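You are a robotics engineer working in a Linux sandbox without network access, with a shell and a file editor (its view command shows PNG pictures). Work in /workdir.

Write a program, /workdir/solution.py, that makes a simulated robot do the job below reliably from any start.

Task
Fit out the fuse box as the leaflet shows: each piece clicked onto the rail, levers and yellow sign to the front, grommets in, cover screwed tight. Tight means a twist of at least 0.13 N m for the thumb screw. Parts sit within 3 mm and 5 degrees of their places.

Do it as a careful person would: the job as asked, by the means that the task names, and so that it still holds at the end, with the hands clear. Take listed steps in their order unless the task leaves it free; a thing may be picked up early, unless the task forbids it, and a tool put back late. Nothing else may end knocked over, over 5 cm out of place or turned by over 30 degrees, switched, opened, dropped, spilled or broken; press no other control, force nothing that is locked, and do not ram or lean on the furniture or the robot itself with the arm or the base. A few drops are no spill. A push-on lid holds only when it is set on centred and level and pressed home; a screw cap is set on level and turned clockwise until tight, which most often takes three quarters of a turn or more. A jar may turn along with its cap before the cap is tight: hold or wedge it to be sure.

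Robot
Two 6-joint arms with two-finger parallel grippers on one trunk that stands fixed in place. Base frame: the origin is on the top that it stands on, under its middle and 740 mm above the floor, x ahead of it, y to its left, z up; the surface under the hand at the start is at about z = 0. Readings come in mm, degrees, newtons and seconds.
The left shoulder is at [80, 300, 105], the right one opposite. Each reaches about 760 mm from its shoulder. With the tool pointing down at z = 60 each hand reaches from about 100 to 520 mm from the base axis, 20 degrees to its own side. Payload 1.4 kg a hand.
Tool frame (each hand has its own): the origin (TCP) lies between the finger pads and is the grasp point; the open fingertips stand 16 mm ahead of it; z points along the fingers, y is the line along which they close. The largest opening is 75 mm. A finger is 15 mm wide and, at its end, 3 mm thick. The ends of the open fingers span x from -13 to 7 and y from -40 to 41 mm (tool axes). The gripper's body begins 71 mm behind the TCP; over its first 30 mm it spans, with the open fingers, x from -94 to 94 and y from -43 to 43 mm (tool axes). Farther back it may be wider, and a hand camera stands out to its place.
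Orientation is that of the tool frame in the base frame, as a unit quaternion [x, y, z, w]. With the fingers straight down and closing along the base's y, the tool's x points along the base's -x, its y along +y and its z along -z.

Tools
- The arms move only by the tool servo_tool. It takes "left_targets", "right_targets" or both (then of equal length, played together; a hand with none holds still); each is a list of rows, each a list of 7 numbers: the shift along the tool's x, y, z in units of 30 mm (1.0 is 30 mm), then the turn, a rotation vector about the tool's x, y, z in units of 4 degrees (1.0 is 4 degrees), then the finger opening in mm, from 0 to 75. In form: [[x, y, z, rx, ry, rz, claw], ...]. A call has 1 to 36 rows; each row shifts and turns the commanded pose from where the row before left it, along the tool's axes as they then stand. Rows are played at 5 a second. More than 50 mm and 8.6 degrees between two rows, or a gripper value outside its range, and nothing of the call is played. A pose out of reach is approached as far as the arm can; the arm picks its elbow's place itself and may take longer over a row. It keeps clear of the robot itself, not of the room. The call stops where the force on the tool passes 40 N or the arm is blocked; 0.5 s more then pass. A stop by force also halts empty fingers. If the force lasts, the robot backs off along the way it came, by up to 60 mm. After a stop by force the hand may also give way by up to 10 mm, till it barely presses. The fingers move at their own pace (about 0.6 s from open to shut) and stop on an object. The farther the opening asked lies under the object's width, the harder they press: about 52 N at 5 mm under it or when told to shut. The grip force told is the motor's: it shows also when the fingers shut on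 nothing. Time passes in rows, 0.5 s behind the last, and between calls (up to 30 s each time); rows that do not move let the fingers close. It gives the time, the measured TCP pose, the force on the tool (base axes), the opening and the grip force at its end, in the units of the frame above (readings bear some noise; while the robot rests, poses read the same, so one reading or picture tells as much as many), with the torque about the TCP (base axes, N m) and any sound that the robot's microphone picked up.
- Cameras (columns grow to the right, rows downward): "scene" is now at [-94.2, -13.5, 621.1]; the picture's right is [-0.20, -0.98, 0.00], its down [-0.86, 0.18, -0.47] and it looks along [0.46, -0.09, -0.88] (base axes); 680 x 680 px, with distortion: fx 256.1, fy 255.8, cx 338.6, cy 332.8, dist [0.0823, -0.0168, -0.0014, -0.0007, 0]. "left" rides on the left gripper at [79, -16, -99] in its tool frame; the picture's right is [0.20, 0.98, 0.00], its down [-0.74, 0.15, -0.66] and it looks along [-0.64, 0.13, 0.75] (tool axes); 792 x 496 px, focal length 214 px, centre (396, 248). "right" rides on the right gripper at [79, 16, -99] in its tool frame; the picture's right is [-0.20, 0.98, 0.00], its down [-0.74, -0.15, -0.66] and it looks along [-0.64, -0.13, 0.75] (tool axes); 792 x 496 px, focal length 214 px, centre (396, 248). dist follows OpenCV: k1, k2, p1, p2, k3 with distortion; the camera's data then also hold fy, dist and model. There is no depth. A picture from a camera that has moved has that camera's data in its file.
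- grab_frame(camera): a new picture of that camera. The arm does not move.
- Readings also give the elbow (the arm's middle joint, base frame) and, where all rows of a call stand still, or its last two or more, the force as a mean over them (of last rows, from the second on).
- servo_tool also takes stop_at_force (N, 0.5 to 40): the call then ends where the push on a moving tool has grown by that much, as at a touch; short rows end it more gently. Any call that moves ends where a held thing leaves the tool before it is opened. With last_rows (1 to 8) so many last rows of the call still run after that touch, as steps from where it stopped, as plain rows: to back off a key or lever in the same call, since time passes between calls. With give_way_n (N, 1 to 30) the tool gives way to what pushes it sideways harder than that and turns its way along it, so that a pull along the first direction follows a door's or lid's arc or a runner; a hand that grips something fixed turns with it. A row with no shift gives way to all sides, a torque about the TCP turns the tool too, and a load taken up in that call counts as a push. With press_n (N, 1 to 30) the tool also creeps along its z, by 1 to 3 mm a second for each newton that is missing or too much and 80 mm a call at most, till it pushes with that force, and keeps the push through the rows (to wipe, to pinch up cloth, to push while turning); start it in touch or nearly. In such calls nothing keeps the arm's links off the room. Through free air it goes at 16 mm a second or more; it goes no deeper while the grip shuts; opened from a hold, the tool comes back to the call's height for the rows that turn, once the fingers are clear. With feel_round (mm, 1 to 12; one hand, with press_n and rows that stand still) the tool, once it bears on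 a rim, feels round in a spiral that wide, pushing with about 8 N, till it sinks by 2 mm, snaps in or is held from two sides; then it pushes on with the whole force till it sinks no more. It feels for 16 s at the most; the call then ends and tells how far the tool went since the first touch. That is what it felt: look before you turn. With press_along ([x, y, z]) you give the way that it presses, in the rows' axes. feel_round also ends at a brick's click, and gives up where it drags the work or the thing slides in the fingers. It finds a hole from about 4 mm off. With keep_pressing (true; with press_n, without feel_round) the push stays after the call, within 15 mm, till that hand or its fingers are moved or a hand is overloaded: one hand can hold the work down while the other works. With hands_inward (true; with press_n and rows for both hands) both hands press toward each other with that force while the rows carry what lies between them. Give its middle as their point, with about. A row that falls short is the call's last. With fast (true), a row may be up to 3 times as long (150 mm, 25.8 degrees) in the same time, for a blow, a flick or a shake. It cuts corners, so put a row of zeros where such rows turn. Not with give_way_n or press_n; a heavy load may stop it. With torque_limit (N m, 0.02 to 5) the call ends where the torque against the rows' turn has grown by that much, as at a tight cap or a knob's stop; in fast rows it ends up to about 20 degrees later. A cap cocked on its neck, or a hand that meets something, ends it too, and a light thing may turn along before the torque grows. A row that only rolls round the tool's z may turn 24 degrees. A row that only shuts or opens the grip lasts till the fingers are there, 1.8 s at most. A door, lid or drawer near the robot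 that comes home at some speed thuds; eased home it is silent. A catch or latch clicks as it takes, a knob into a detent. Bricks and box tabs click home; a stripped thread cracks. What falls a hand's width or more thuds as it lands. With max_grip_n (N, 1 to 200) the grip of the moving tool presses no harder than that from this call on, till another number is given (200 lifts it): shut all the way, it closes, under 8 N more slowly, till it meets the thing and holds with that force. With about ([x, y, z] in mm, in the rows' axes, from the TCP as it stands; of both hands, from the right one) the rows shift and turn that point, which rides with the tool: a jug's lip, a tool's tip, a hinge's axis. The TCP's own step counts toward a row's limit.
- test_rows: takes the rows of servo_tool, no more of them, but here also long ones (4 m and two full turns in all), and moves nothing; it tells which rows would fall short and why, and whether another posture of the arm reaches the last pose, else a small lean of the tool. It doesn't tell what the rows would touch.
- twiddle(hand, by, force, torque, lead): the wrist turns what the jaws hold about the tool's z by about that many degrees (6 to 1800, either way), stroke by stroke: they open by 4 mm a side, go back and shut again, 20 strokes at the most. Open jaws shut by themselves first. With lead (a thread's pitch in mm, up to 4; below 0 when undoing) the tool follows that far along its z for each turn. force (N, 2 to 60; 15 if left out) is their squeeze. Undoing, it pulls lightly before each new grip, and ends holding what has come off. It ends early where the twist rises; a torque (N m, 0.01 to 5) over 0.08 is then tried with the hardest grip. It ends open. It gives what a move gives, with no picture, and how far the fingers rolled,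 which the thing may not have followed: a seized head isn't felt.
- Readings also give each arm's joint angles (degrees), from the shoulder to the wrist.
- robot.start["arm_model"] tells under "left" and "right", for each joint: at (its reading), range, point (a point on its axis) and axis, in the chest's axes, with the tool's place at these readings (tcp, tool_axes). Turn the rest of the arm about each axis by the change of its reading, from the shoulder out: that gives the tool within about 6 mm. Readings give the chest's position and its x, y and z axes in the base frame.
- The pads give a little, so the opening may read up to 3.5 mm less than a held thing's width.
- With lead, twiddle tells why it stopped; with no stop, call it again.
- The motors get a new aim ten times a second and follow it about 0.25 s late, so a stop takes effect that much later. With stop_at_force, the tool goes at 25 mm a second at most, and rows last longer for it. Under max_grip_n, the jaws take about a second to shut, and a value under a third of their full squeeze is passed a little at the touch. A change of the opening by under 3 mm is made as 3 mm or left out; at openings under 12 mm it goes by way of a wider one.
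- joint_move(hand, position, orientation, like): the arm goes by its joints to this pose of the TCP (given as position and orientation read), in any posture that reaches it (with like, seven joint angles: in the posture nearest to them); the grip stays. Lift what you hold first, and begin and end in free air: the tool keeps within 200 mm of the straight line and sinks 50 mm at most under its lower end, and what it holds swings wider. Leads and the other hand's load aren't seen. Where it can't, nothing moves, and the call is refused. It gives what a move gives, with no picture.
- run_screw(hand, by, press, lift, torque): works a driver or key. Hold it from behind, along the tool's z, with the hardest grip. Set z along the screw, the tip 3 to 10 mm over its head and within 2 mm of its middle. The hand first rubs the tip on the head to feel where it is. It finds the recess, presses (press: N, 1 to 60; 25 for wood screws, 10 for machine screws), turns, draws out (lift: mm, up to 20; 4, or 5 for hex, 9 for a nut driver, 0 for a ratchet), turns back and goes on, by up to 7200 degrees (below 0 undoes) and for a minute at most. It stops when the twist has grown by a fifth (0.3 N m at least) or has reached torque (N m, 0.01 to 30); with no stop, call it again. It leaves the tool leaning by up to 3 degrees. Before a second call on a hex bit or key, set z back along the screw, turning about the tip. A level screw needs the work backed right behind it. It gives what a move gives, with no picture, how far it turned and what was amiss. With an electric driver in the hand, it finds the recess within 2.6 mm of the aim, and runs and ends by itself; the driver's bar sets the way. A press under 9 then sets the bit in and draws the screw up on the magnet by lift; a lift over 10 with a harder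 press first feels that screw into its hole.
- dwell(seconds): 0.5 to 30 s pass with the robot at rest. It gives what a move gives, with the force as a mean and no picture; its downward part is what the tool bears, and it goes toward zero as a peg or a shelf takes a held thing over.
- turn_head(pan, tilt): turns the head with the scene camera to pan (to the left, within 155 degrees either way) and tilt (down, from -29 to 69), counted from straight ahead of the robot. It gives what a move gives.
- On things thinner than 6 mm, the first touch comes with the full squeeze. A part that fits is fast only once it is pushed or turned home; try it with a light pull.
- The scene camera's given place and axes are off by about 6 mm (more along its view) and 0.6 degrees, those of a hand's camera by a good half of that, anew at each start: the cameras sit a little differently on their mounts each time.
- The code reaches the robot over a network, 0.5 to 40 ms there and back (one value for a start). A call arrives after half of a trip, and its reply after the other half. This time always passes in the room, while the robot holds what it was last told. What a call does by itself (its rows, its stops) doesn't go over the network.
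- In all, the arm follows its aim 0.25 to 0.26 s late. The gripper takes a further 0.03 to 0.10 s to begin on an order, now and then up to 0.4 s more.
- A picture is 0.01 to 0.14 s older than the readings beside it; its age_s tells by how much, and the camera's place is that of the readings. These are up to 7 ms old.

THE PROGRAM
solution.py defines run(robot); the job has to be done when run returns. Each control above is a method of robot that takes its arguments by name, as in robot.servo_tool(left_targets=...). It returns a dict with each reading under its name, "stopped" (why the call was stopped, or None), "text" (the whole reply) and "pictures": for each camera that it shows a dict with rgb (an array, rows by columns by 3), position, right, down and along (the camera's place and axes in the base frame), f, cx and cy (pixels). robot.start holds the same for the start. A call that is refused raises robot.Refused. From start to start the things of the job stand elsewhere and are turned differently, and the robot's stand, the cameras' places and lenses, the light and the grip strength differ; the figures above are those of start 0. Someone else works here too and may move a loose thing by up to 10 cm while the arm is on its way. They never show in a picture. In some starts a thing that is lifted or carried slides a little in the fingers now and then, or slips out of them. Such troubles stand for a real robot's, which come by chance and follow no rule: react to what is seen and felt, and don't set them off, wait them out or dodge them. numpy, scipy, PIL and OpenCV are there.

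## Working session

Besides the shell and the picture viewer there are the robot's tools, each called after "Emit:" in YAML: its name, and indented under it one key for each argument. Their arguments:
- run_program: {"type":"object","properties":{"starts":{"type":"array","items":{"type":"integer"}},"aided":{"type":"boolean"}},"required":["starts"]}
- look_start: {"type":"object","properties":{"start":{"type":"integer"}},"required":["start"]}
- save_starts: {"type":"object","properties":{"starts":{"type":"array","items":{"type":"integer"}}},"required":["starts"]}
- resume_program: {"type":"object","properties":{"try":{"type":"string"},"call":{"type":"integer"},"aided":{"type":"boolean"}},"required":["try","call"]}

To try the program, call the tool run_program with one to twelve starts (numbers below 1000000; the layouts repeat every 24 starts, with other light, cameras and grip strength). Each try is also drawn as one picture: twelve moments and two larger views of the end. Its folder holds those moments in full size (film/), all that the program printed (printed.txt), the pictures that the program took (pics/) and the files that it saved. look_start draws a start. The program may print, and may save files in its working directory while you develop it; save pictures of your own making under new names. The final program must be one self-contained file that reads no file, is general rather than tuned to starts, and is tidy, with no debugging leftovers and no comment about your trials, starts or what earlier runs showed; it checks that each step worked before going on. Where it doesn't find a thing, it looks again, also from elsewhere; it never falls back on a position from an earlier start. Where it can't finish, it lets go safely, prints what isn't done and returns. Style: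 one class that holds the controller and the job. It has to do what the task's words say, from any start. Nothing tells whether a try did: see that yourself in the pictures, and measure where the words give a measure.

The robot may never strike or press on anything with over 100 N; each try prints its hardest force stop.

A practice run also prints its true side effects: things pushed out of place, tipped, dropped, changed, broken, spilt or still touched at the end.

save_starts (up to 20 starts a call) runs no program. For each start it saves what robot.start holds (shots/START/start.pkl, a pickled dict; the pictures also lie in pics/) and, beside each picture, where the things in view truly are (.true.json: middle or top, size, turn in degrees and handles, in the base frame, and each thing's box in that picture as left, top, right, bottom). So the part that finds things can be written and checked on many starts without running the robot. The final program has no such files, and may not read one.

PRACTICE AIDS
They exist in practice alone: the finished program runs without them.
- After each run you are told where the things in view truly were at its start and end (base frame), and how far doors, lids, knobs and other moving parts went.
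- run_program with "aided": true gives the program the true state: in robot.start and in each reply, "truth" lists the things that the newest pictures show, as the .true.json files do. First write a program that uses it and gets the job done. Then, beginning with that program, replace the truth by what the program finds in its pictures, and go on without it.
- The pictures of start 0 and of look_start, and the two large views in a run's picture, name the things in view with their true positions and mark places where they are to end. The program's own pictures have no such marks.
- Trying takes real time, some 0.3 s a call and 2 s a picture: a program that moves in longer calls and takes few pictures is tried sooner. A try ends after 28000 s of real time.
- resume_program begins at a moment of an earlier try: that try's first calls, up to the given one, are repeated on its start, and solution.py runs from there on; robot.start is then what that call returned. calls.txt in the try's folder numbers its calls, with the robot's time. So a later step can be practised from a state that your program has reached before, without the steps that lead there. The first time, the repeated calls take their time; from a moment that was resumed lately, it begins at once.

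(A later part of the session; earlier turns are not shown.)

Emit:
run_program:
  starts: [324,325,326,327,328,329,330,331,332,333,334,335]

```text
start 324: the program ran to its end; ended at 2076 s after 913 calls; force stops 0; side effects: none; picture: runs/064_start324/film.png
truly, at the start (base frame, mm): cable grommet middle [130.0, -120.0, 13.0], turned -104.0 degrees; cable grommet middle [339.0, -100.0, 13.0], turned -131.0 degrees; fuse box cover middle [356.0, 42.0, 10.0], turned 2.0 degrees; isolator middle [55.0, 502.0, 18.0], turned 175.0 degrees; trip switch middle [410.0, 787.0, 18.0], turned -132.0 degrees; cooker trip middle [52.0, 717.0, 9.0], turned 119.0 degrees; ring trip middle [193.0, 644.0, 9.0], turned 79.0 degrees; heater trip middle [250.0, 552.0, 9.0], turned -172.0 degrees; shed trip middle [171.0, 803.0, 35.0], turned -143.0 degrees; lighting trip middle [369.0, 433.0, 9.0], turned -13.0 degrees; lighting trip middle [388.0, 666.0, 9.0], turned 165.0 degrees; blanking piece middle [367.0, 556.0, 9.0], turned -3.0 degrees; thumb screw middle [194.0, -117.0, 10.0], turned 78.0 degrees; thumb screw middle [170.0, -167.0, 19.0], turned -90.0 degrees; leaflet middle [529.0, 350.0, 133.0], turned -90.0 degrees
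truly, at the end (base frame, mm): cable grommet middle [308.0, 240.0, 56.0], turned -90.0 degrees; cable grommet middle [308.0, 360.0, 56.0], turned 90.0 degrees; fuse box cover middle [235.0, 299.0, 80.0], turned -90.0 degrees; isolator middle [235.0, 219.0, 55.0], turned -90.0 degrees; trip switch middle [235.0, 255.0, 55.0], turned -90.0 degrees; cooker trip middle [235.0, 282.0, 55.0], turned -90.0 degrees; ring trip middle [235.0, 300.0, 55.0], turned -90.0 degrees; heater trip middle [235.0, 318.0, 55.0], turned -90.0 degrees; shed trip middle [235.0, 336.0, 55.0], turned -90.0 degrees; lighting trip middle [235.0, 372.0, 55.0], turned -90.0 degrees; lighting trip middle [235.0, 354.0, 55.0], turned -90.0 degrees; blanking piece middle [235.0, 390.0, 51.0], turned -90.0 degrees; thumb screw middle [235.0, 168.0, 79.0], turned 172.0 degrees; thumb screw middle [235.0, 432.0, 79.0], turned 15.0 degrees; leaflet middle [529.0, 350.0, 133.0], turned -90.0 degrees
Trying again: the blanking piece is not where it was.
The fuse box is fitted out.

start 325: the program ran to its end; ended at 2129 s after 953 calls; force stops 0; side effects: none; picture: runs/064_start325/film.png
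truly, at the start (base frame, mm): cable grommet middle [301.0, -96.0, 13.0], turned 1.0 degrees; cable grommet middle [356.0, -81.0, 13.0], turned 98.0 degrees; fuse box cover middle [315.0, 91.0, 10.0], turned 2.0 degrees; isolator middle [409.0, 600.0, 18.0], turned -147.0 degrees; trip switch middle [410.0, 839.0, 18.0], turned 174.0 degrees; cooker trip middle [102.0, 747.0, 9.0], turned -50.0 degrees; ring trip middle [305.0, 635.0, 9.0], turned 150.0 degrees; heater trip middle [294.0, 745.0, 9.0], turned -94.0 degrees; shed trip middle [24.0, 549.0, 9.0], turned -20.0 degrees; lighting trip middle [156.0, 576.0, 9.0], turned 175.0 degrees; lighting trip middle [434.0, 468.0, 9.0], turned -174.0 degrees; blanking piece middle [206.0, 874.0, 9.0], turned 21.0 degrees; thumb screw middle [220.0, -63.0, 19.0], turned -90.0 degrees; thumb screw middle [190.0, -102.0, 10.0], turned 58.0 degrees; leaflet middle [579.0, 400.0, 133.0], turned -90.0 degrees
truly, at the end (base frame, mm): cable grommet middle [358.0, 290.0, 56.0], turned -90.0 degrees; cable grommet middle [358.0, 410.0, 56.0], turned -90.0 degrees; fuse box cover middle [285.0, 351.0, 80.0], turned -90.0 degrees; isolator middle [285.0, 269.0, 55.0], turned -90.0 degrees; trip switch middle [285.0, 305.0, 55.0], turned -90.0 degrees; cooker trip middle [285.0, 332.0, 55.0], turned -90.0 degrees; ring trip middle [285.0, 350.0, 55.0], turned -90.0 degrees; heater trip middle [285.0, 368.0, 55.0], turned -90.0 degrees; shed trip middle [285.0, 386.0, 55.0], turned -90.0 degrees; lighting trip middle [285.0, 404.0, 55.0], turned -90.0 degrees; lighting trip middle [285.0, 422.0, 55.0], turned -90.0 degrees; blanking piece middle [285.0, 440.0, 51.0], turned -90.0 degrees; thumb screw middle [285.0, 218.0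, 79.0], turned 80.0 degrees
The fuse box is fitted out.

start 326: the program ran to its end; ended at 2256 s after 1014 calls; force stops 0; side effects: none; picture: runs/064_start326/film.png
truly, at the start (base frame, mm): cable grommet middle [288.0, -62.0, 13.0], turned -66.0 degrees; cable grommet middle [436.0, -73.0, 13.0], turned -84.0 degrees; fuse box cover middle [336.0, 75.0, 10.0], turned 3.0 degrees; isolator middle [111.0, 502.0, 18.0], turned 21.0 degrees; trip switch middle [321.0, 684.0, 18.0], turned 109.0 degrees; cooker trip middle [278.0, 565.0, 9.0], turned -100.0 degrees; ring trip middle [114.0, 791.0, 9.0], turned -158.0 degrees; heater trip middle [255.0, 850.0, 9.0], turned -106.0 degrees; shed trip middle [98.0, 660.0, 9.0], turned 62.0 degrees; lighting trip middle [424.0, 378.0, 9.0], turned 35.0 degrees; lighting trip middle [435.0, 509.0, 9.0], turned 11.0 degrees; blanking piece middle [469.0, 689.0, 9.0], turned 121.0 degrees; thumb screw middle [220.0, -63.0, 19.0], turned -90.0 degrees; thumb screw middle [220.0, -117.0, 19.0], turned -90.0 degrees; leaflet middle [579.0, 400.0, 133.0], turned -90.0 degrees
truly, at the end (base frame, mm): cable grommet middle [358.0, 290.0, 56.0], turned -90.0 degrees; fuse box cover middle [285.0, 349.0, 80.0], turned -90.0 degrees; isolator middle [285.0, 269.0, 55.0], turned -90.0 degrees; trip switch middle [285.0, 305.0, 55.0], turned -90.0 degrees; cooker trip middle [285.0, 332.0, 55.0], turned -90.0 degrees; thumb screw middle [285.0, 218.0, 79.0], turned 168.0 degrees
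The fuse box is fitted out.

start 327: the simulator could not run this start; take another

start 328: the simulator could not run this start; take another

start 329: the program ran to its end; ended at 137 s after 52 calls; force stops 0; side effects: none; picture: runs/064_start329/film.png
truly, at the start (base frame, mm): cable grommet middle [273.0, -167.0, 13.0], turned -105.0 degrees; cable grommet middle [229.0, -116.0, 13.0], turned 58.0 degrees; fuse box cover middle [285.0, 9.0, 10.0], turned -1.0 degrees; isolator middle [279.0, 566.0, 18.0], turned 81.0 degrees; trip switch middle [189.0, 522.0, 35.0], turned -12.0 degrees; cooker trip middle [213.0, 667.0, 9.0], turned -176.0 degrees; ring trip middle [55.0, 488.0, 9.0], turned -166.0 degrees; heater trip middle [67.0, 607.0, 9.0], turned -13.0 degrees; shed trip middle [469.0, 605.0, 9.0], turned 75.0 degrees; lighting trip middle [59.0, 758.0, 9.0], turned 110.0 degrees; lighting trip middle [445.0, 770.0, 9.0], turned 6.0 degrees; blanking piece middle [265.0, 776.0, 9.0], turned -68.0 degrees; thumb screw middle [170.0, -113.0, 19.0], turned -90.0 degrees; thumb screw middle [170.0, -167.0, 19.0], turned -90.0 degrees; leaflet middle [530.0, 331.0, 133.0], turned -92.0 degrees
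truly, at the end (base frame, mm): cable grommet middle [273.0, -167.0, 13.0], turned -105.0 degrees; cable grommet middle [229.0, -116.0, 13.0], turned 58.0 degrees; fuse box cover middle [285.0, 9.0, 10.0], turned -1.0 degrees; isolator middle [279.0, 566.0, 18.0], turned 81.0 degrees; trip switch middle [189.0, 522.0, 35.0], turned -12.0 degrees; cooker trip middle [213.0, 667.0, 9.0], turned -176.0 degrees; ring trip middle [55.0, 488.0, 9.0], turned -166.0 degrees; heater trip middle [67.0, 607.0, 9.0], turned -13.0 degrees; shed trip middle [469.0, 605.0, 9.0], turned 75.0 degrees; lighting trip middle [59.0, 758.0, 9.0], turned 110.0 degrees; lighting trip middle [445.0, 770.0, 9.0], turned 6.0 degrees; blanking piece middle [265.0, 776.0, 9.0], turned -68.0 degrees; thumb screw middle [170.0, -113.0, 19.0], turned -90.0 degrees; thumb screw middle [170.0, -167.0, 19.0], turned -90.0 degrees
Stopped: the hand camera does not find the box.
Not done: cable grommet, cable grommet, red isolator, yellow trip switch, orange cooker trip, purple ring trip, blue heater trip, black shed trip, green lighting trip, green lighting trip, blanking piece, secure, cover, thumb screw, thumb screw, tighten, tighten.

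start 330: the program did not end by itself; ended at 108 s after 49 calls; force stops 0; side effects: none; picture: runs/064_start330/film.png
truly, at the start (base frame, mm): cable grommet middle [292.0, -102.0, 13.0], turned -127.0 degrees; cable grommet middle [372.0, -99.0, 13.0], turned 90.0 degrees; fuse box cover middle [264.0, 87.0, 10.0], turned 0.0 degrees; isolator middle [409.0, 826.0, 18.0], turned 125.0 degrees; trip switch middle [319.0, 631.0, 18.0], turned 21.0 degrees; cooker trip middle [-1.0, 438.0, 9.0], turned 43.0 degrees; ring trip middle [154.0, 828.0, 9.0], turned -97.0 degrees; heater trip middle [412.0, 506.0, 9.0], turned 7.0 degrees; shed trip middle [123.0, 445.0, 9.0], turned -142.0 degrees; lighting trip middle [138.0, 623.0, 9.0], turned 34.0 degrees; lighting trip middle [442.0, 684.0, 9.0], turned -5.0 degrees; blanking piece middle [197.0, 751.0, 31.0], turned -75.0 degrees; thumb screw middle [301.0, -31.0, 10.0], turned 14.0 degrees; thumb screw middle [220.0, -117.0, 19.0], turned -90.0 degrees; leaflet middle [577.0, 413.0, 133.0], turned -89.0 degrees
truly, at the end (base frame, mm): cable grommet middle [292.0, -102.0, 13.0], turned -127.0 degrees; cable grommet middle [372.0, -99.0, 13.0], turned 90.0 degrees; fuse box cover middle [264.0, 87.0, 10.0], turned 0.0 degrees; isolator middle [409.0, 826.0, 18.0], turned 125.0 degrees; trip switch middle [319.0, 631.0, 18.0], turned 21.0 degrees; ring trip middle [154.0, 828.0, 9.0], turned -97.0 degrees; heater trip middle [412.0, 506.0, 9.0], turned 7.0 degrees; shed trip middle [123.0, 445.0, 9.0], turned -142.0 degrees; lighting trip middle [442.0, 684.0, 9.0], turned -5.0 degrees; blanking piece middle [197.0, 751.0, 31.0], turned -75.0 degrees; thumb screw middle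 [301.0, -31.0, 10.0], turned 14.0 degrees; thumb screw middle [220.0, -117.0, 19.0], turned -90.0 degrees; leaflet middle [577.0, 413.0, 133.0], turned -89.0 degrees

start 331: the program ran to its end; ended at 2091 s after 934 calls; force stops 7, the hardest at 46 N; side effects: none; picture: runs/064_start331/film.png
truly, at the start (base frame, mm): cable grommet middle [292.0, -89.0, 13.0], turned -128.0 degrees; cable grommet middle [374.0, -95.0, 13.0], turned -18.0 degrees; fuse box cover middle [318.0, 85.0, 10.0], turned 4.0 degrees; isolator middle [406.0, 622.0, 18.0], turned -63.0 degrees; trip switch middle [493.0, 747.0, 18.0], turned -98.0 degrees; cooker trip middle [389.0, 860.0, 9.0], turned -81.0 degrees; ring trip middle [97.0, 785.0, 9.0], turned -134.0 degrees; heater trip middle [369.0, 748.0, 9.0], turned -39.0 degrees; shed trip middle [206.0, 845.0, 35.0], turned -26.0 degrees; lighting trip middle [142.0, 624.0, 9.0], turned -99.0 degrees; lighting trip middle [431.0, 459.0, 9.0], turned -152.0 degrees; blanking piece middle [246.0, 738.0, 31.0], turned -94.0 degrees; thumb screw middle [220.0, -63.0, 19.0], turned -90.0 degrees; thumb screw middle [220.0, -117.0, 19.0], turned -90.0 degrees; leaflet middle [579.0, 400.0, 133.0], turned -90.0 degrees
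truly, at the end (base frame, mm): fuse box cover middle [286.0, 351.0, 80.0], turned -90.0 degrees; isolator middle [285.0, 269.0, 55.0], turned -90.0 degrees; trip switch middle [285.0, 305.0, 55.0], turned -90.0 degrees; cooker trip middle [285.0, 332.0, 55.0], turned -90.0 degrees; ring trip middle [285.0, 350.0, 55.0], turned -90.0 degrees; heater trip middle [285.0, 368.0, 55.0], turned -90.0 degrees; thumb screw middle [285.0, 218.0, 79.0], turned -179.0 degrees
Trying again: the black shed trip does not click in.
The fuse box is fitted out.

start 332: the program ran to its end; ended at 2448 s after 1150 calls; force stops 0; side effects: none; picture: runs/064_start332/film.png
truly, at the start (base frame, mm): cable grommet middle [259.0, -66.0, 13.0], turned -73.0 degrees; cable grommet middle [460.0, -74.0, 13.0], turned -55.0 degrees; fuse box cover middle [372.0, 87.0, 10.0], turned -2.0 degrees; isolator middle [417.0, 662.0, 18.0], turned 58.0 degrees; trip switch middle [397.0, 559.0, 18.0], turned 79.0 degrees; cooker trip middle [280.0, 601.0, 9.0], turned 68.0 degrees; ring trip middle [55.0, 636.0, 9.0], turned 56.0 degrees; heater trip middle [231.0, 723.0, 9.0], turned 70.0 degrees; shed trip middle [412.0, 457.0, 9.0], turned 9.0 degrees; lighting trip middle [440.0, 827.0, 9.0], turned 32.0 degrees; lighting trip middle [158.0, 828.0, 9.0], turned 155.0 degrees; blanking piece middle [329.0, 837.0, 9.0], turned 7.0 degrees; thumb screw middle [92.0, 92.0, 10.0], turned -138.0 degrees; thumb screw middle [176.0, -115.0, 10.0], turned 150.0 degrees; leaflet middle [584.0, 394.0, 133.0], turned -89.0 degrees
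truly, at the end (base frame, mm): fuse box cover middle [285.0, 350.0, 80.0], turned -90.0 degrees; isolator middle [285.0, 269.0, 55.0], turned -90.0 degrees; trip switch middle [285.0, 305.0, 55.0], turned -90.0 degrees; cooker trip middle [285.0, 332.0, 55.0], turned -90.0 degrees; ring trip middle [285.0, 350.0, 55.0], turned -90.0 degrees; heater trip middle [285.0, 368.0, 55.0], turned -90.0 degrees; shed trip middle [285.0, 386.0, 55.0], turned -90.0 degrees; lighting trip middle [285.0, 404.0, 55.0], turned -90.0 degrees; thumb screw middle [285.0, 218.0, 79.0], turned -179.0 degrees; thumb screw middle [285.0, 482.0, 79.0], turned 62.0 degrees
Trying again: the orange cooker trip did not stay as it was set down.
Trying again: the orange cooker trip is not where it was.
Trying again: the orange cooker trip slipped out.
Trying again: the green lighting trip slipped out.
The fuse box is fitted out.

start 333: the program ran to its end; ended at 2227 s after 1007 calls; force stops 0; side effects: none; picture: runs/064_start333/film.png
truly, at the start (base frame, mm): cable grommet middle [295.0, -116.0, 13.0], turned 6.0 degrees; cable grommet middle [449.0, -43.0, 13.0], turned -32.0 degrees; fuse box cover middle [342.0, 84.0, 10.0], turned 6.0 degrees; isolator middle [348.0, 818.0, 18.0], turned 68.0 degrees; trip switch middle [402.0, 538.0, 18.0], turned -94.0 degrees; cooker trip middle [152.0, 862.0, 9.0], turned -52.0 degrees; ring trip middle [140.0, 568.0, 9.0], turned -120.0 degrees; heater trip middle [275.0, 595.0, 9.0], turned 44.0 degrees; shed trip middle [99.0, 437.0, 9.0], turned -158.0 degrees; lighting trip middle [340.0, 683.0, 9.0], turned -45.0 degrees; lighting trip middle [103.0, 729.0, 9.0], turned -51.0 degrees; blanking piece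 middle [500.0, 706.0, 9.0], turned 100.0 degrees; thumb screw middle [220.0, -63.0, 19.0], turned -90.0 degrees; thumb screw middle [220.0, -117.0, 19.0], turned -90.0 degrees; leaflet middle [580.0, 407.0, 133.0], turned -88.0 degrees
truly, at the end (base frame, mm): fuse box cover middle [284.0, 350.0, 80.0], turned -90.0 degrees; isolator middle [285.0, 269.0, 55.0], turned -90.0 degrees; trip switch middle [285.0, 305.0, 55.0], turned -90.0 degrees; cooker trip middle [285.0, 332.0, 55.0], turned -90.0 degrees; ring trip middle [285.0, 350.0, 55.0], turned -90.0 degrees; heater trip middle [285.0, 368.0, 55.0], turned -90.0 degrees; shed trip middle [285.0, 386.0, 55.0], turned -90.0 degrees; lighting trip middle [285.0, 422.0, 55.0], turned -90.0 degrees; lighting trip middle [285.0, 404.0, 55.0], turned -90.0 degrees; blanking piece middle [285.0, 440.0, 51.0], turned -90.0 degrees; thumb screw middle [285.0, 482.0, 79.0], turned 31.0 degrees; thumb screw middle [285.0, 218.0, 79.0], turned -102.0 degrees
The fuse box is fitted out.

start 334: the simulator could not run this start; take another

start 335: the simulator could not run this start; take another
```

```bash
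cd /workdir && ls -d runs/06* && for s in 329 330 331; do echo == $s; ls runs/064_start$s; cat runs/064_start$s/printed.txt | tail; done; tail -5 runs/064_start330/calls.txt | cut -c1-250; free -m; dmesg 2>/dev/null | tail -5; ps aux --sort=-rss | head -5 | cut -c1-200
```

```text
runs/060_start84
runs/060_start85
runs/060_start86
runs/060_start87
runs/060_start88
runs/060_start89
runs/060_start90
runs/060_start91
runs/060_start92
runs/060_start93
runs/060_start94
runs/060_start95
runs/061_start312
runs/061_start313
runs/061_start314
runs/061_start315
runs/061_start316
runs/061_start317
runs/061_start318
runs/061_start319
runs/061_start320
runs/061_start321
runs/061_start322
runs/061_start323
runs/064_start324
runs/064_start325
runs/064_start326
runs/064_start327
runs/064_start328
runs/064_start329
runs/064_start330
runs/064_start331
runs/064_start332
runs/064_start333
runs/064_start334
runs/064_start335
== 329
calls.txt
film
film.png
pics
printed.txt
solution.py
Stopped: the hand camera does not find the box.
Not done: cable grommet, cable grommet, red isolator, yellow trip switch, orange cooker trip, purple ring trip, blue heater trip, black shed trip, green lighting trip, green lighting trip, blanking piece, secure, cover, thumb screw, thumb screw, tighten, tighten.
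== 330
calls.txt
film
film.png
pics
printed.txt
solution.py
== 331
calls.txt
film
film.png
pics
printed.txt
solution.py
Trying again: the black shed trip does not click in.
The fuse box is fitted out.
45 73.2 s grab_frame
46 76.2 s servo_tool
47 76.9 s joint_move
48 77.8 s servo_tool
49 107.8 s grab_frame
               total        used        free      shared  buff/cache   available
Mem:            3984         357        3608          13         261        3627
Swap:              0           0           0
USER       PID %CPU %MEM    VSZ   RSS TTY      STAT START   TIME COMMAND
root         1  0.5  0.3  66440 13896 ?        S<Ll 02:35   6:08 /process_api --firecracker-init --addr 0.0.0.0:2024 --max-ws-buffer-size 32768 --block-local-connections --log-vsock-port 5002 --contro
agent     6324  0.0  0.1   7112  4236 ?        R    20:33   0:00 ps aux --sort=-rss
agent     6326  0.0  0.0   7696  3400 ?        S    20:33   0:00 cut -c1-200
```

```bash
cd /workdir && grep -n "def prepare" -A62 src/4_class.py && grep -n "def sight_box" -A28 src/4_class.py && cat replay.py
```

```text
567:    def prepare(self, hand):
568-        """Puts a hand to work; the first time, calibrates it on the box."""
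569-        self.hand = hand
570-        if self.arm.sightings:
571-            return
572-        corners = carry(self.box.pose, grid((-150, 0, 150), (-75, 75), (RIM,)))
573-        q, merit = self.vantages(corners, 300, 20000)
574-        q = q[merit.sum(1) >= min(.8 * merit.sum(1).max(), np.sort(merit.sum(1))[::-1][:150].min())]
575-        chosen, views = [q[0]], []
576-        for _ in range(8):
577-            distances = [norm((q - other) * (1, 1, 1, 1.5, 1.5, .5), axis=1) for other in chosen]
578-            chosen.append(q[np.min(distances, 0).argmax()])
579-        while chosen:
580-            goal = chosen.pop(np.argmin([abs(other - self.joints()).max() for other in chosen]))
581-            self.travel(self.forward(goal))
582-            if self.arm.mount is self.arm.given_mount:
583-                self.find_fingers()
584-            views.append(self.look())
585-            size = (22, 12, 12, 6)[min(len(self.arm.sightings), 3)]
586-            self.sight_box(views[-1], np.minimum(size * np.array([1, 1, .7, .25, .25, .25]), (22, 22, 8, 3, 3, 3)), .62)
587-            self.calibrate()
588-        for size in (2, 1):
589-            self.arm.sightings = []
590-            for view in views:
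591-                self.sight_box(view, size * np.array([4, 4, 3, 1, 1, 1]), .5)
592-            self.calibrate()
593-        if len(self.arm.sightings) < 3:
594-            raise RuntimeError('the hand camera does not find the box')
595-
596-    def refresh(self, view, thing):
597-        """Measures a thing on the bench anew. Tells whether it is still there."""
598-        shape, pose = thing.shape, resting(thing)
599-        spread = FREELY if thing.askew and thing.kind != SCREW else ON_BENCH
600-        for holder in self.loose(HOLDER) if thing.kind == SCREW and pose[Z, Z] > .7 else ():
601-            ways = apart(holder.pose @ STANDS, pose)[0]
602-            if ways.min() < 10 and self.refresh(view, holder):
603-                pose[:3, 3], spread = (holder.pose @ STANDS)[ways.argmin(), :3, 3], IN_HOLDER
604-        others = self.around(view, thing)
605-        fits = [track(view, shape, pose, others, spread)]
606-        if thing.kind == SCREW and pose[Z, Z] < .7:
607-            fits.append(search(view, shape, pose, [carry(pose, shape.middle)[:2]], np.arange(0, 360, 15), 15, others))
608-        fits = [found for found in fits if found.support > ENOUGH.get(thing.kind, .62) - .15]
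609-        if fits:
610-            merits = [found.support + max(likeness(view, shape, found.pose, others), .3) for found in fits]
611-            thing.pose = fits[np.argmax(merits)].pose
612-            self.check_facing(view, thing)
613-        return bool(fits)
614-
615-    def sight_leaflet(self, view):
616-        """Measures the leaflet anew if a view shows more of it than any before."""
617-        leaflet, = self.loose(LEAFLET)
618-        found = track(view, leaflet.shape, leaflet.pose, self.around(view, leaflet), (15, 15, 2, .6, .6, 2))
619-        if found.support > .5 and found.count > max(leaflet.edges, 25):
620-            leaflet.pose, leaflet.edges = levelled(LEAFLET, found.pose), found.count
621-
622-    def check_facing(self, view, thing):
623-        """Weighs which way round a lever or the cover's sign is."""
624-        if thing.kind == COVER or (thing.kind in CAPS and thing.kind != 'blanking piece'):
625-            other = thing.pose @ MIRROR[1]
626-            thing.facing += difference(view, thing.shape, thing.pose, other, self.around(view, thing))
627-            if thing.facing < 0:
628-                thing.pose, thing.facing = other, -thing.facing
629-
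537:    def sight_box(self, view, spread=(1.5, 1.5, 1.5, .4, .4, .4), enough=.4):
538-        """Where the box is in a view, which may be older than the calibration. A good sighting is kept."""
539-        camera = self.forward(self.true_joints(view.motors)) @ self.arm.mount
540-        prior = view.pose @ inv(camera) @ self.box.pose
541-        found = track(view, self.box.shape, prior, self.around(view, self.box), spread, prior)
542-        if found.support > enough and found.count > 80:
543-            data = found.information - np.diag(np.array(spread) ** -2.0) + 1e-6 * np.eye(6)
544-            doubt = 4 * inv(data) + np.diag([.35, .35, .35, .1, .1, .1]) ** 2
545-            self.arm.sightings.append((view.motors, inv(view.pose) @ found.pose @ found.pivot, found.pivot,
546-                                       np.linalg.cholesky(inv(doubt)).T))
547-        return found
548-
549-    def vantages(self, points, distance, count=6000):
550-        """Joint angles from which the hand's camera might see points; with how well it sees each."""
551-        middle = points.mean(0) - BASE[self.hand]
552-        q = self.random.uniform((-55, -45, 35, 0, -55, -110), (55, 70, 150, 84, 55, 110), (count, 6))
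553-        q[:, 0] = np.clip(q[:, 0] + np.degrees(np.arctan2(middle[1], middle[0])), LOWEST[0] + 5, HIGHEST[0] - 5)
554-        cameras = self.forward(q) @ self.arm.mount
555-        local = carry(inv(cameras), points)
556-        u, v = np.moveaxis(local[..., :2] / np.maximum(local[..., 2:], 1), -1, 0)
557-        free = (abs(u) < 1.4) & (v > -.95) & (v < np.interp(abs(u), (0, .6, 1.2), (-.22, -.2, .5)))
558-        steep = unit(cameras[:, None, :3, 3] - points)[..., 2]
559-        far = np.maximum(norm(local, axis=2), 1)
560-        merit = free * np.clip(steep / .7, 0, 1) * np.minimum(distance / far, np.minimum(far / 165, 1))
561-        self.chart()
562-        best = np.argsort(-merit.sum(1))[:1200]
563-        best = best[self.room(q[best]) >= MARGINS[-1]]
564-        best = best[self.room(q[best] + (0, 3, 0, 0, 0, 0)) >= MARGINS[-1]]
565-        return q[best], merit[best]
"""replays the pictures of a final run: replay(run,start,upto) -> Dev fitter with logs in rp/<start>/log"""
from harness import *
def picture(p):
    d=json.load(open(p[:-4]+'.json')); d['rgb']=cv2.imread(p)[:,:,::-1].copy(); return d
class End(Exception): pass
class Fake:
    Refused=KeyError
    def __init__(s,run,start):
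        s.start=pickle.load(open('/workdir/shots/%d/start.pkl'%start,'rb'))
        s.files=[p for p in sorted(glob.glob('/workdir/runs/%03d_start%d/pics/*.png'%(run,start)),key=lambda p:int(os.path.basename(p).split('_')[0])) if '/000_' not in p]
        s.reading=dict(s.start,text='',stopped=None); s.last=10**9
    def grab_frame(s,camera):
        p=s.files.pop(0); s.name=os.path.basename(p)
        if int(s.name.split('_')[0])>s.last: raise End
        assert camera in s.name,(camera,p); print('PIC',s.name)
        return dict(s.reading,pictures={camera:picture(p)})
    def turn_head(s,**k): return s.reading
class Replay(Dev):
    def put(s,motors,hand=None):
        h=hand or s.hand; P=forward(h,motors); s.reading=s.robot.r.reading=dict(s.reading,**{h+'_position':P[:3,3].tolist(),h+'_orientation':Rotation.from_matrix(P[:3,:3]).as_quat().tolist()})
    def take_aim(s): s.arm.aim=s.motors(); s.arm.exact=True
    def play(s,path,**o):
        s.arm.aim=s.motors_for(np.asarray(path))[-1]; s.put(s.arm.aim); s.reading[s.hand+'_width']=s.arm.opening
    def travel(s,goal,pace=1): s.play([s.inverse(goal)[0]])
    def look(s):
        p=picture(s.robot.r.files[0]); s.put(s.motors_at(camera_pose(p)@inv(s.arm.given_mount))); return super().look()
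def replay(run,start,last=10**9):
    d='/workdir/runs/%03d_start%d'%(run+900,start); os.makedirs(d,exist_ok=True); os.chdir(d)
    r=Fake(run,start); r.last=last; s=Replay(r); s.number=start
    return s
if __name__=='__main__':
    s=replay(*map(int,sys.argv[1:]))
    try: s.work()
    except End: pass
    print('bench',to_vector(s.bench.pose)[5],s.bench.reach,'box',to_vector(s.box.pose),'errors',s.arm.errors,'mount',to_vector(inv(s.arm.given_mount)@s.arm.mount))
```

```bash
cd /workdir && for s in 327 328 330 334 335; do echo == $s; ls -la --time-style=full-iso runs/064_start$s | cut -c24-; ls --time-style=full-iso -lt runs/064_start$s/pics 2>/dev/null | sed -n 2,3p | cut -c24-; done; for s in 324 329 333; do ls -la --time-style=full-iso runs/064_start$s | cut -c24-;  done; ls runs/064_start329/pics | grep png
```

```text
== 327

ent   4096 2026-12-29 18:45:59.970802443 +0000 .
ent   4096 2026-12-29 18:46:00.002802442 +0000 ..
ent   4096 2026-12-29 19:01:35.546760428 +0000 .link
ent   4096 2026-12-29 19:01:35.542760428 +0000 pics
ent      0 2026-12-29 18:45:59.826802450 +0000 printed.txt
ent 127103 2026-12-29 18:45:59.443352465 +0000 solution.py
t    196 1970-01-01 00:00:00.000000000 +0000 000_left.json
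t 465957 1970-01-01 00:00:00.000000000 +0000 000_left.png
== 328

ent   4096 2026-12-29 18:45:35.450803544 +0000 .
ent   4096 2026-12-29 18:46:00.002802442 +0000 ..
ent   4096 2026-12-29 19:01:35.278760440 +0000 .link
ent   4096 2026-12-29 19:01:35.274760440 +0000 pics
ent      0 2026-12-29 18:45:35.421927001 +0000 printed.txt
ent 127103 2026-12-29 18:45:35.121361921 +0000 solution.py
t    196 1970-01-01 00:00:00.000000000 +0000 000_left.json
t 552972 1970-01-01 00:00:00.000000000 +0000 000_left.png
== 330

ent    4096 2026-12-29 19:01:28.522760743 +0000 .
ent    4096 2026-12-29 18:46:00.002802442 +0000 ..
ent    1006 1970-01-01 00:00:00.000000000 +0000 calls.txt
ent    4096 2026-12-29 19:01:28.502760744 +0000 film
ent 1272176 1970-01-01 00:00:00.000000000 +0000 film.png
ent    4096 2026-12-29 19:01:18.118761210 +0000 pics
ent       0 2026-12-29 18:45:08.556324538 +0000 printed.txt
ent  127103 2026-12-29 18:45:08.130706664 +0000 solution.py
t    196 1970-01-01 00:00:00.000000000 +0000 000_left.json
t 589691 1970-01-01 00:00:00.000000000 +0000 000_left.png
== 334

ent   4096 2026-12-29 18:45:58.418802513 +0000 .
ent   4096 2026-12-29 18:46:00.002802442 +0000 ..
ent   4096 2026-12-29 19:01:34.970760453 +0000 .link
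ent   4096 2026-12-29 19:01:34.966760454 +0000 pics
ent      0 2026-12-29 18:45:58.338802516 +0000 printed.txt
ent 127103 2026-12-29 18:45:58.009965020 +0000 solution.py
t    195 1970-01-01 00:00:00.000000000 +0000 000_left.json
t 598032 1970-01-01 00:00:00.000000000 +0000 000_left.png
== 335

ent   4096 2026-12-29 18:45:09.366804716 +0000 .
ent   4096 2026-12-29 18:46:00.002802442 +0000 ..
ent   4096 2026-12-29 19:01:36.114760402 +0000 .link
ent   4096 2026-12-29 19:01:36.098760403 +0000 pics
ent      0 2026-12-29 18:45:09.286804719 +0000 printed.txt
ent 127103 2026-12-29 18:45:08.971248964 +0000 solution.py
t    194 1970-01-01 00:00:00.000000000 +0000 000_left.json
t 579189 1970-01-01 00:00:00.000000000 +0000 000_left.png

ent    4096 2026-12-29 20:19:01.062551803 +0000 .
ent    4096 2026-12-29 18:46:00.002802442 +0000 ..
ent   21325 1970-01-01 00:00:00.000000000 +0000 calls.txt
ent    4096 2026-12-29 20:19:00.834551813 +0000 film
ent 1199525 1970-01-01 00:00:00.000000000 +0000 film.png
ent   12288 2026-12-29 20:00:24.722601936 +0000 pics
ent      82 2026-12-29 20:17:22.558556226 +0000 printed.txt
ent  127103 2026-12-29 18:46:00.017204431 +0000 solution.py

ent    4096 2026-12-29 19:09:40.694738640 +0000 .
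ent    4096 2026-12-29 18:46:00.002802442 +0000 ..
ent    1072 1970-01-01 00:00:00.000000000 +0000 calls.txt
ent    4096 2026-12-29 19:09:40.350738656 +0000 film
ent 1217156 1970-01-01 00:00:00.000000000 +0000 film.png
ent    4096 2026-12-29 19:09:03.474740312 +0000 pics
ent     312 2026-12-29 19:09:11.470739952 +0000 printed.txt
ent  127103 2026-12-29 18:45:08.808554836 +0000 solution.py

ent    4096 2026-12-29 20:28:54.190525166 +0000 .
ent    4096 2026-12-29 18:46:00.002802442 +0000 ..
ent   23612 1970-01-01 00:00:00.000000000 +0000 calls.txt
ent    4096 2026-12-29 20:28:54.034525173 +0000 film
ent 1158911 1970-01-01 00:00:00.000000000 +0000 film.png
ent   12288 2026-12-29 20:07:35.338582598 +0000 pics
ent      28 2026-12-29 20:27:10.526529821 +0000 printed.txt
ent  127103 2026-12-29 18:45:33.498329487 +0000 solution.py
000_left.png
000_right.png
000_scene.png
002_scene.png
004_scene.png
006_scene.png
013_scene.png
015_scene.png
017_scene.png
025_left.png
027_left.png
028_left.png
032_left.png
035_left.png
039_left.png
043_left.png
046_left.png
050_left.png
054_left.png
058_left.png
```

Emit:
save_starts:
  starts: [329,330,331]

```text
shots/329: start.pkl, pics/000_scene.true.json, pics/000_right.true.json, pics/000_left.true.json
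shots/330: start.pkl, pics/000_scene.true.json, pics/000_right.true.json, pics/000_left.true.json
shots/331: start.pkl, pics/000_scene.true.json, pics/000_right.true.json, pics/000_left.true.json
```

View /workdir/runs/064_start329/film.png

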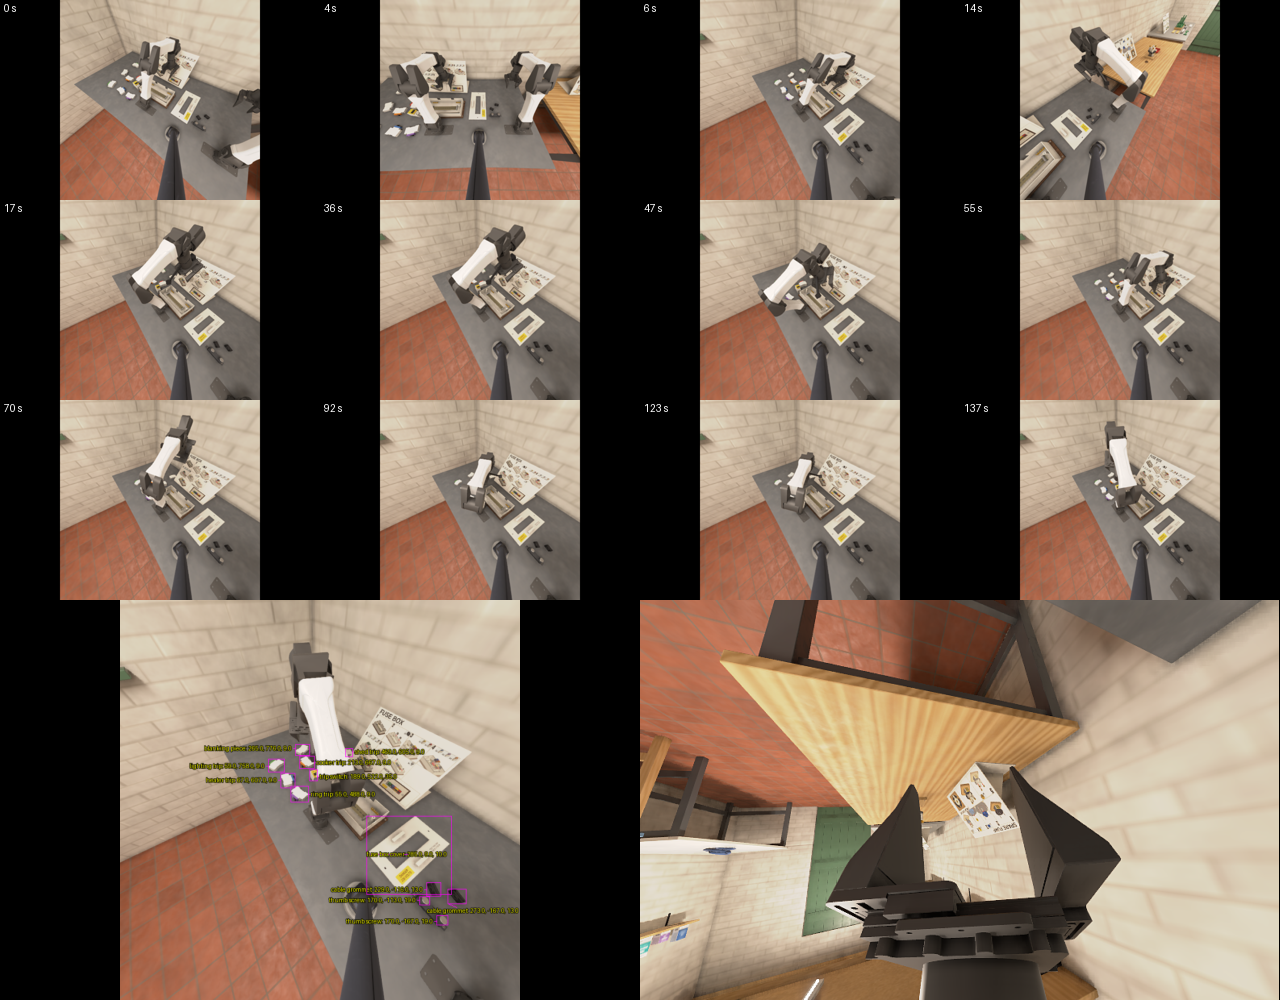

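```bash
cd /workdir && sed -n 430,536p src/4_class.py
```

```text
        steps = [np.zeros(10)]
        for view in views:
            seen = in_sight(view, points, view.own).reshape(2, -1).all(0)
            inner, outer = (colours_at(view, row[seen]) for row in points.reshape(2, -1, 3))
            steps.append(norm(outer - inner, axis=1))
        return np.minimum(np.concatenate(steps), .3).mean()

    def on_bench(self, points, inset=0.0):
        local = carry(inv(self.bench.pose), points)[..., :2]
        return (np.concatenate([local, -local], -1) < self.bench.reach - inset).all(-1)

    def bench_points(self, step, height=0.0):
        xs, ys = (np.arange(step / 2 - self.bench.reach[k + 2], self.bench.reach[k], step) for k in (X, Y))
        return carry(self.bench.pose, grid(xs, ys, (height,)))

    def find_large(self, views, kind, places, yaws):
        """Searches the head's views for the box or the leaflet, round each of some places.

        The last fit goes by the low edges alone, which a slight error in the camera's tilt shifts the least.
        """
        shape, fits = model(kind).shape, []
        low = shape.points[:, Z] < TALLEST
        foot = Record(**{**vars(shape), 'points': shape.points[low], 'along': shape.along[low]})
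        for place in places:
            around = place + grid(*[np.arange(-160, 161, 40)] * 2, (40,))
            view = max(views, key=lambda view: in_sight(view, around, view.own).sum()
                       - norm(project(view, place) - view.centre) / 100)
            others = self.around(view)
            x, y, *_, yaw = to_vector(search(view, shape, np.eye(4), [place[:2]], yaws, 120, others).pose)
            found = search(view, shape, np.eye(4), (x, y) + grid(BOTH, BOTH) * 60,
                           yaw + np.array([-3, 0, 3]), 70, others)
            fits += [track(view, foot, pose, others, (10, 10, 4, .6, .6, 3))
                     for pose in found.pose @ shift(y=(-40, 0, 40))]
        return max(fits, key=lambda result: result.count * result.support)

    def find_box(self, views):
        """Finds the box where its brown plate and brass rail show, and the leaflet behind it. Tells whether it did."""
        points, warm = self.bench_points(10, 20), 0
        for view in views:
            seen, tint = in_sight(view, points, view.own), np.full(len(points), np.nan)
            tint[seen] = colours_at(view, points[seen]) @ (1, 0, -1)
            warm = warm | (tint > np.nanmedian(np.r_[tint, 0]) + .3)
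        points = points[(warm > 0) & self.on_bench(points, 60) & within(points, np.array([*BASE.values()]), 520)]
        self.things, places = [], []
        while len(points) and len(places) < 3:
            near = densest(points, 110)
            places.append(points[near].mean(0) * (1, 1, 0))
            points = np.delete(points, near, 0)
        box = self.find_large(views, BOX, places, np.arange(0, 180, 6)) if places else None
        if box is None or box.support < .35:
            return False
        pose = levelled(BOX, box.pose)
        self.box = self.add(BOX, pose @ MIRROR[int(pose[:3, Y] @ pose[:3, 3] < 0)])
        leaflet = self.find_large(views, LEAFLET, carry(self.box.pose, grid((-150, 50), (250,), (0,))),
                                  to_vector(self.box.pose)[5] + np.arange(-16, 17, 4))
        self.add(LEAFLET, levelled(LEAFLET, leaflet.pose))
        return leaflet.support > .3

    def around(self, view, *skip):
        return view.own + [(thing.shape, thing.pose) for thing in self.others(*skip) if thing.kind != UNKNOWN]

    def find_fingers(self):
        """Finds how the hand's camera really sits, from where it sees the fingers."""
        arm, views = self.arm, []
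        for opening in (30, 75):
            self.set_fingers(opening)
            view = self.look()
            view.pose = shift(z=1000) @ arm.given_mount
            views.append((view, solid(finger_parts(self.hand, self.width), 2),
                          solid(palm_parts(self.hand, self.width), 50)))
        home, steps = shift(z=1000), np.arange(-10, 10.1, 1.25)
        offsets, merit = grid(steps, steps, steps), 0
        for view, fingers, palm in views:
            edges = outline(view, fingers, home, [(palm, home)], 2)
            pixels = project(view, carry(home, edges.points) + offsets[:, None])
            across = sum(sample(slope.mean(2), pixels) * normal
                         for slope, normal in zip(slopes(view, 1.5), edges.normals.T))
            merit = merit + np.clip(across * np.sign(edges.contrast.sum(1)), 0, .5).sum(1)
        start = home @ shift(*offsets[merit.argmax()])
        fits = [fit(view, fingers, home, [(palm, start)], (8, 8, 8, .2, .2, .2), start=start, reaches=(3, 2, 2))
                for view, fingers, palm in views]
        offset = np.linalg.solve(sum(found.information for found in fits),
                                 sum(found.information @ to_vector(inv(home) @ found.pose) for found in fits))
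        arm.mount = inv(from_vector(offset)) @ arm.given_mount

    def calibrate(self):
        """Fits the joints' zeros, the arm's stand and its flange to all sightings of the box."""
        arm = self.arm
        if not arm.sightings:
            return
        motors, seen, pivots, weights = (np.array(column) for column in zip(*arm.sightings))
        sagging = motors + sag(self.hand, motors)
        spread = np.r_[[3, 1.2, 1.2, 2, 2, 2], [25, 25, 1.5, .6, 1.2], [1, 1, 1, .3, .4, .3]]

        def unpack(errors):
            return errors[:6], about(BASE[self.hand], from_vector([*errors[6:11], 0])), from_vector(errors[11:])

        def misses(step):
            zero, stand, flange = unpack(arm.errors + step)
            camera = stand @ forward(self.hand, sagging + zero) @ flange @ arm.mount
            miss = to_vector(inv(camera @ seen) @ self.box.pose @ pivots)
            return np.r_[(weights @ miss[..., None]).ravel(), (arm.errors + step) / spread]

        arm.errors = arm.errors + least_squares(misses, np.zeros(len(spread)), loss='soft_l1', f_scale=1.5,
                                                x_scale=spread, max_nfev=25).x
        arm.zero, arm.stand, arm.flange = unpack(arm.errors)
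```

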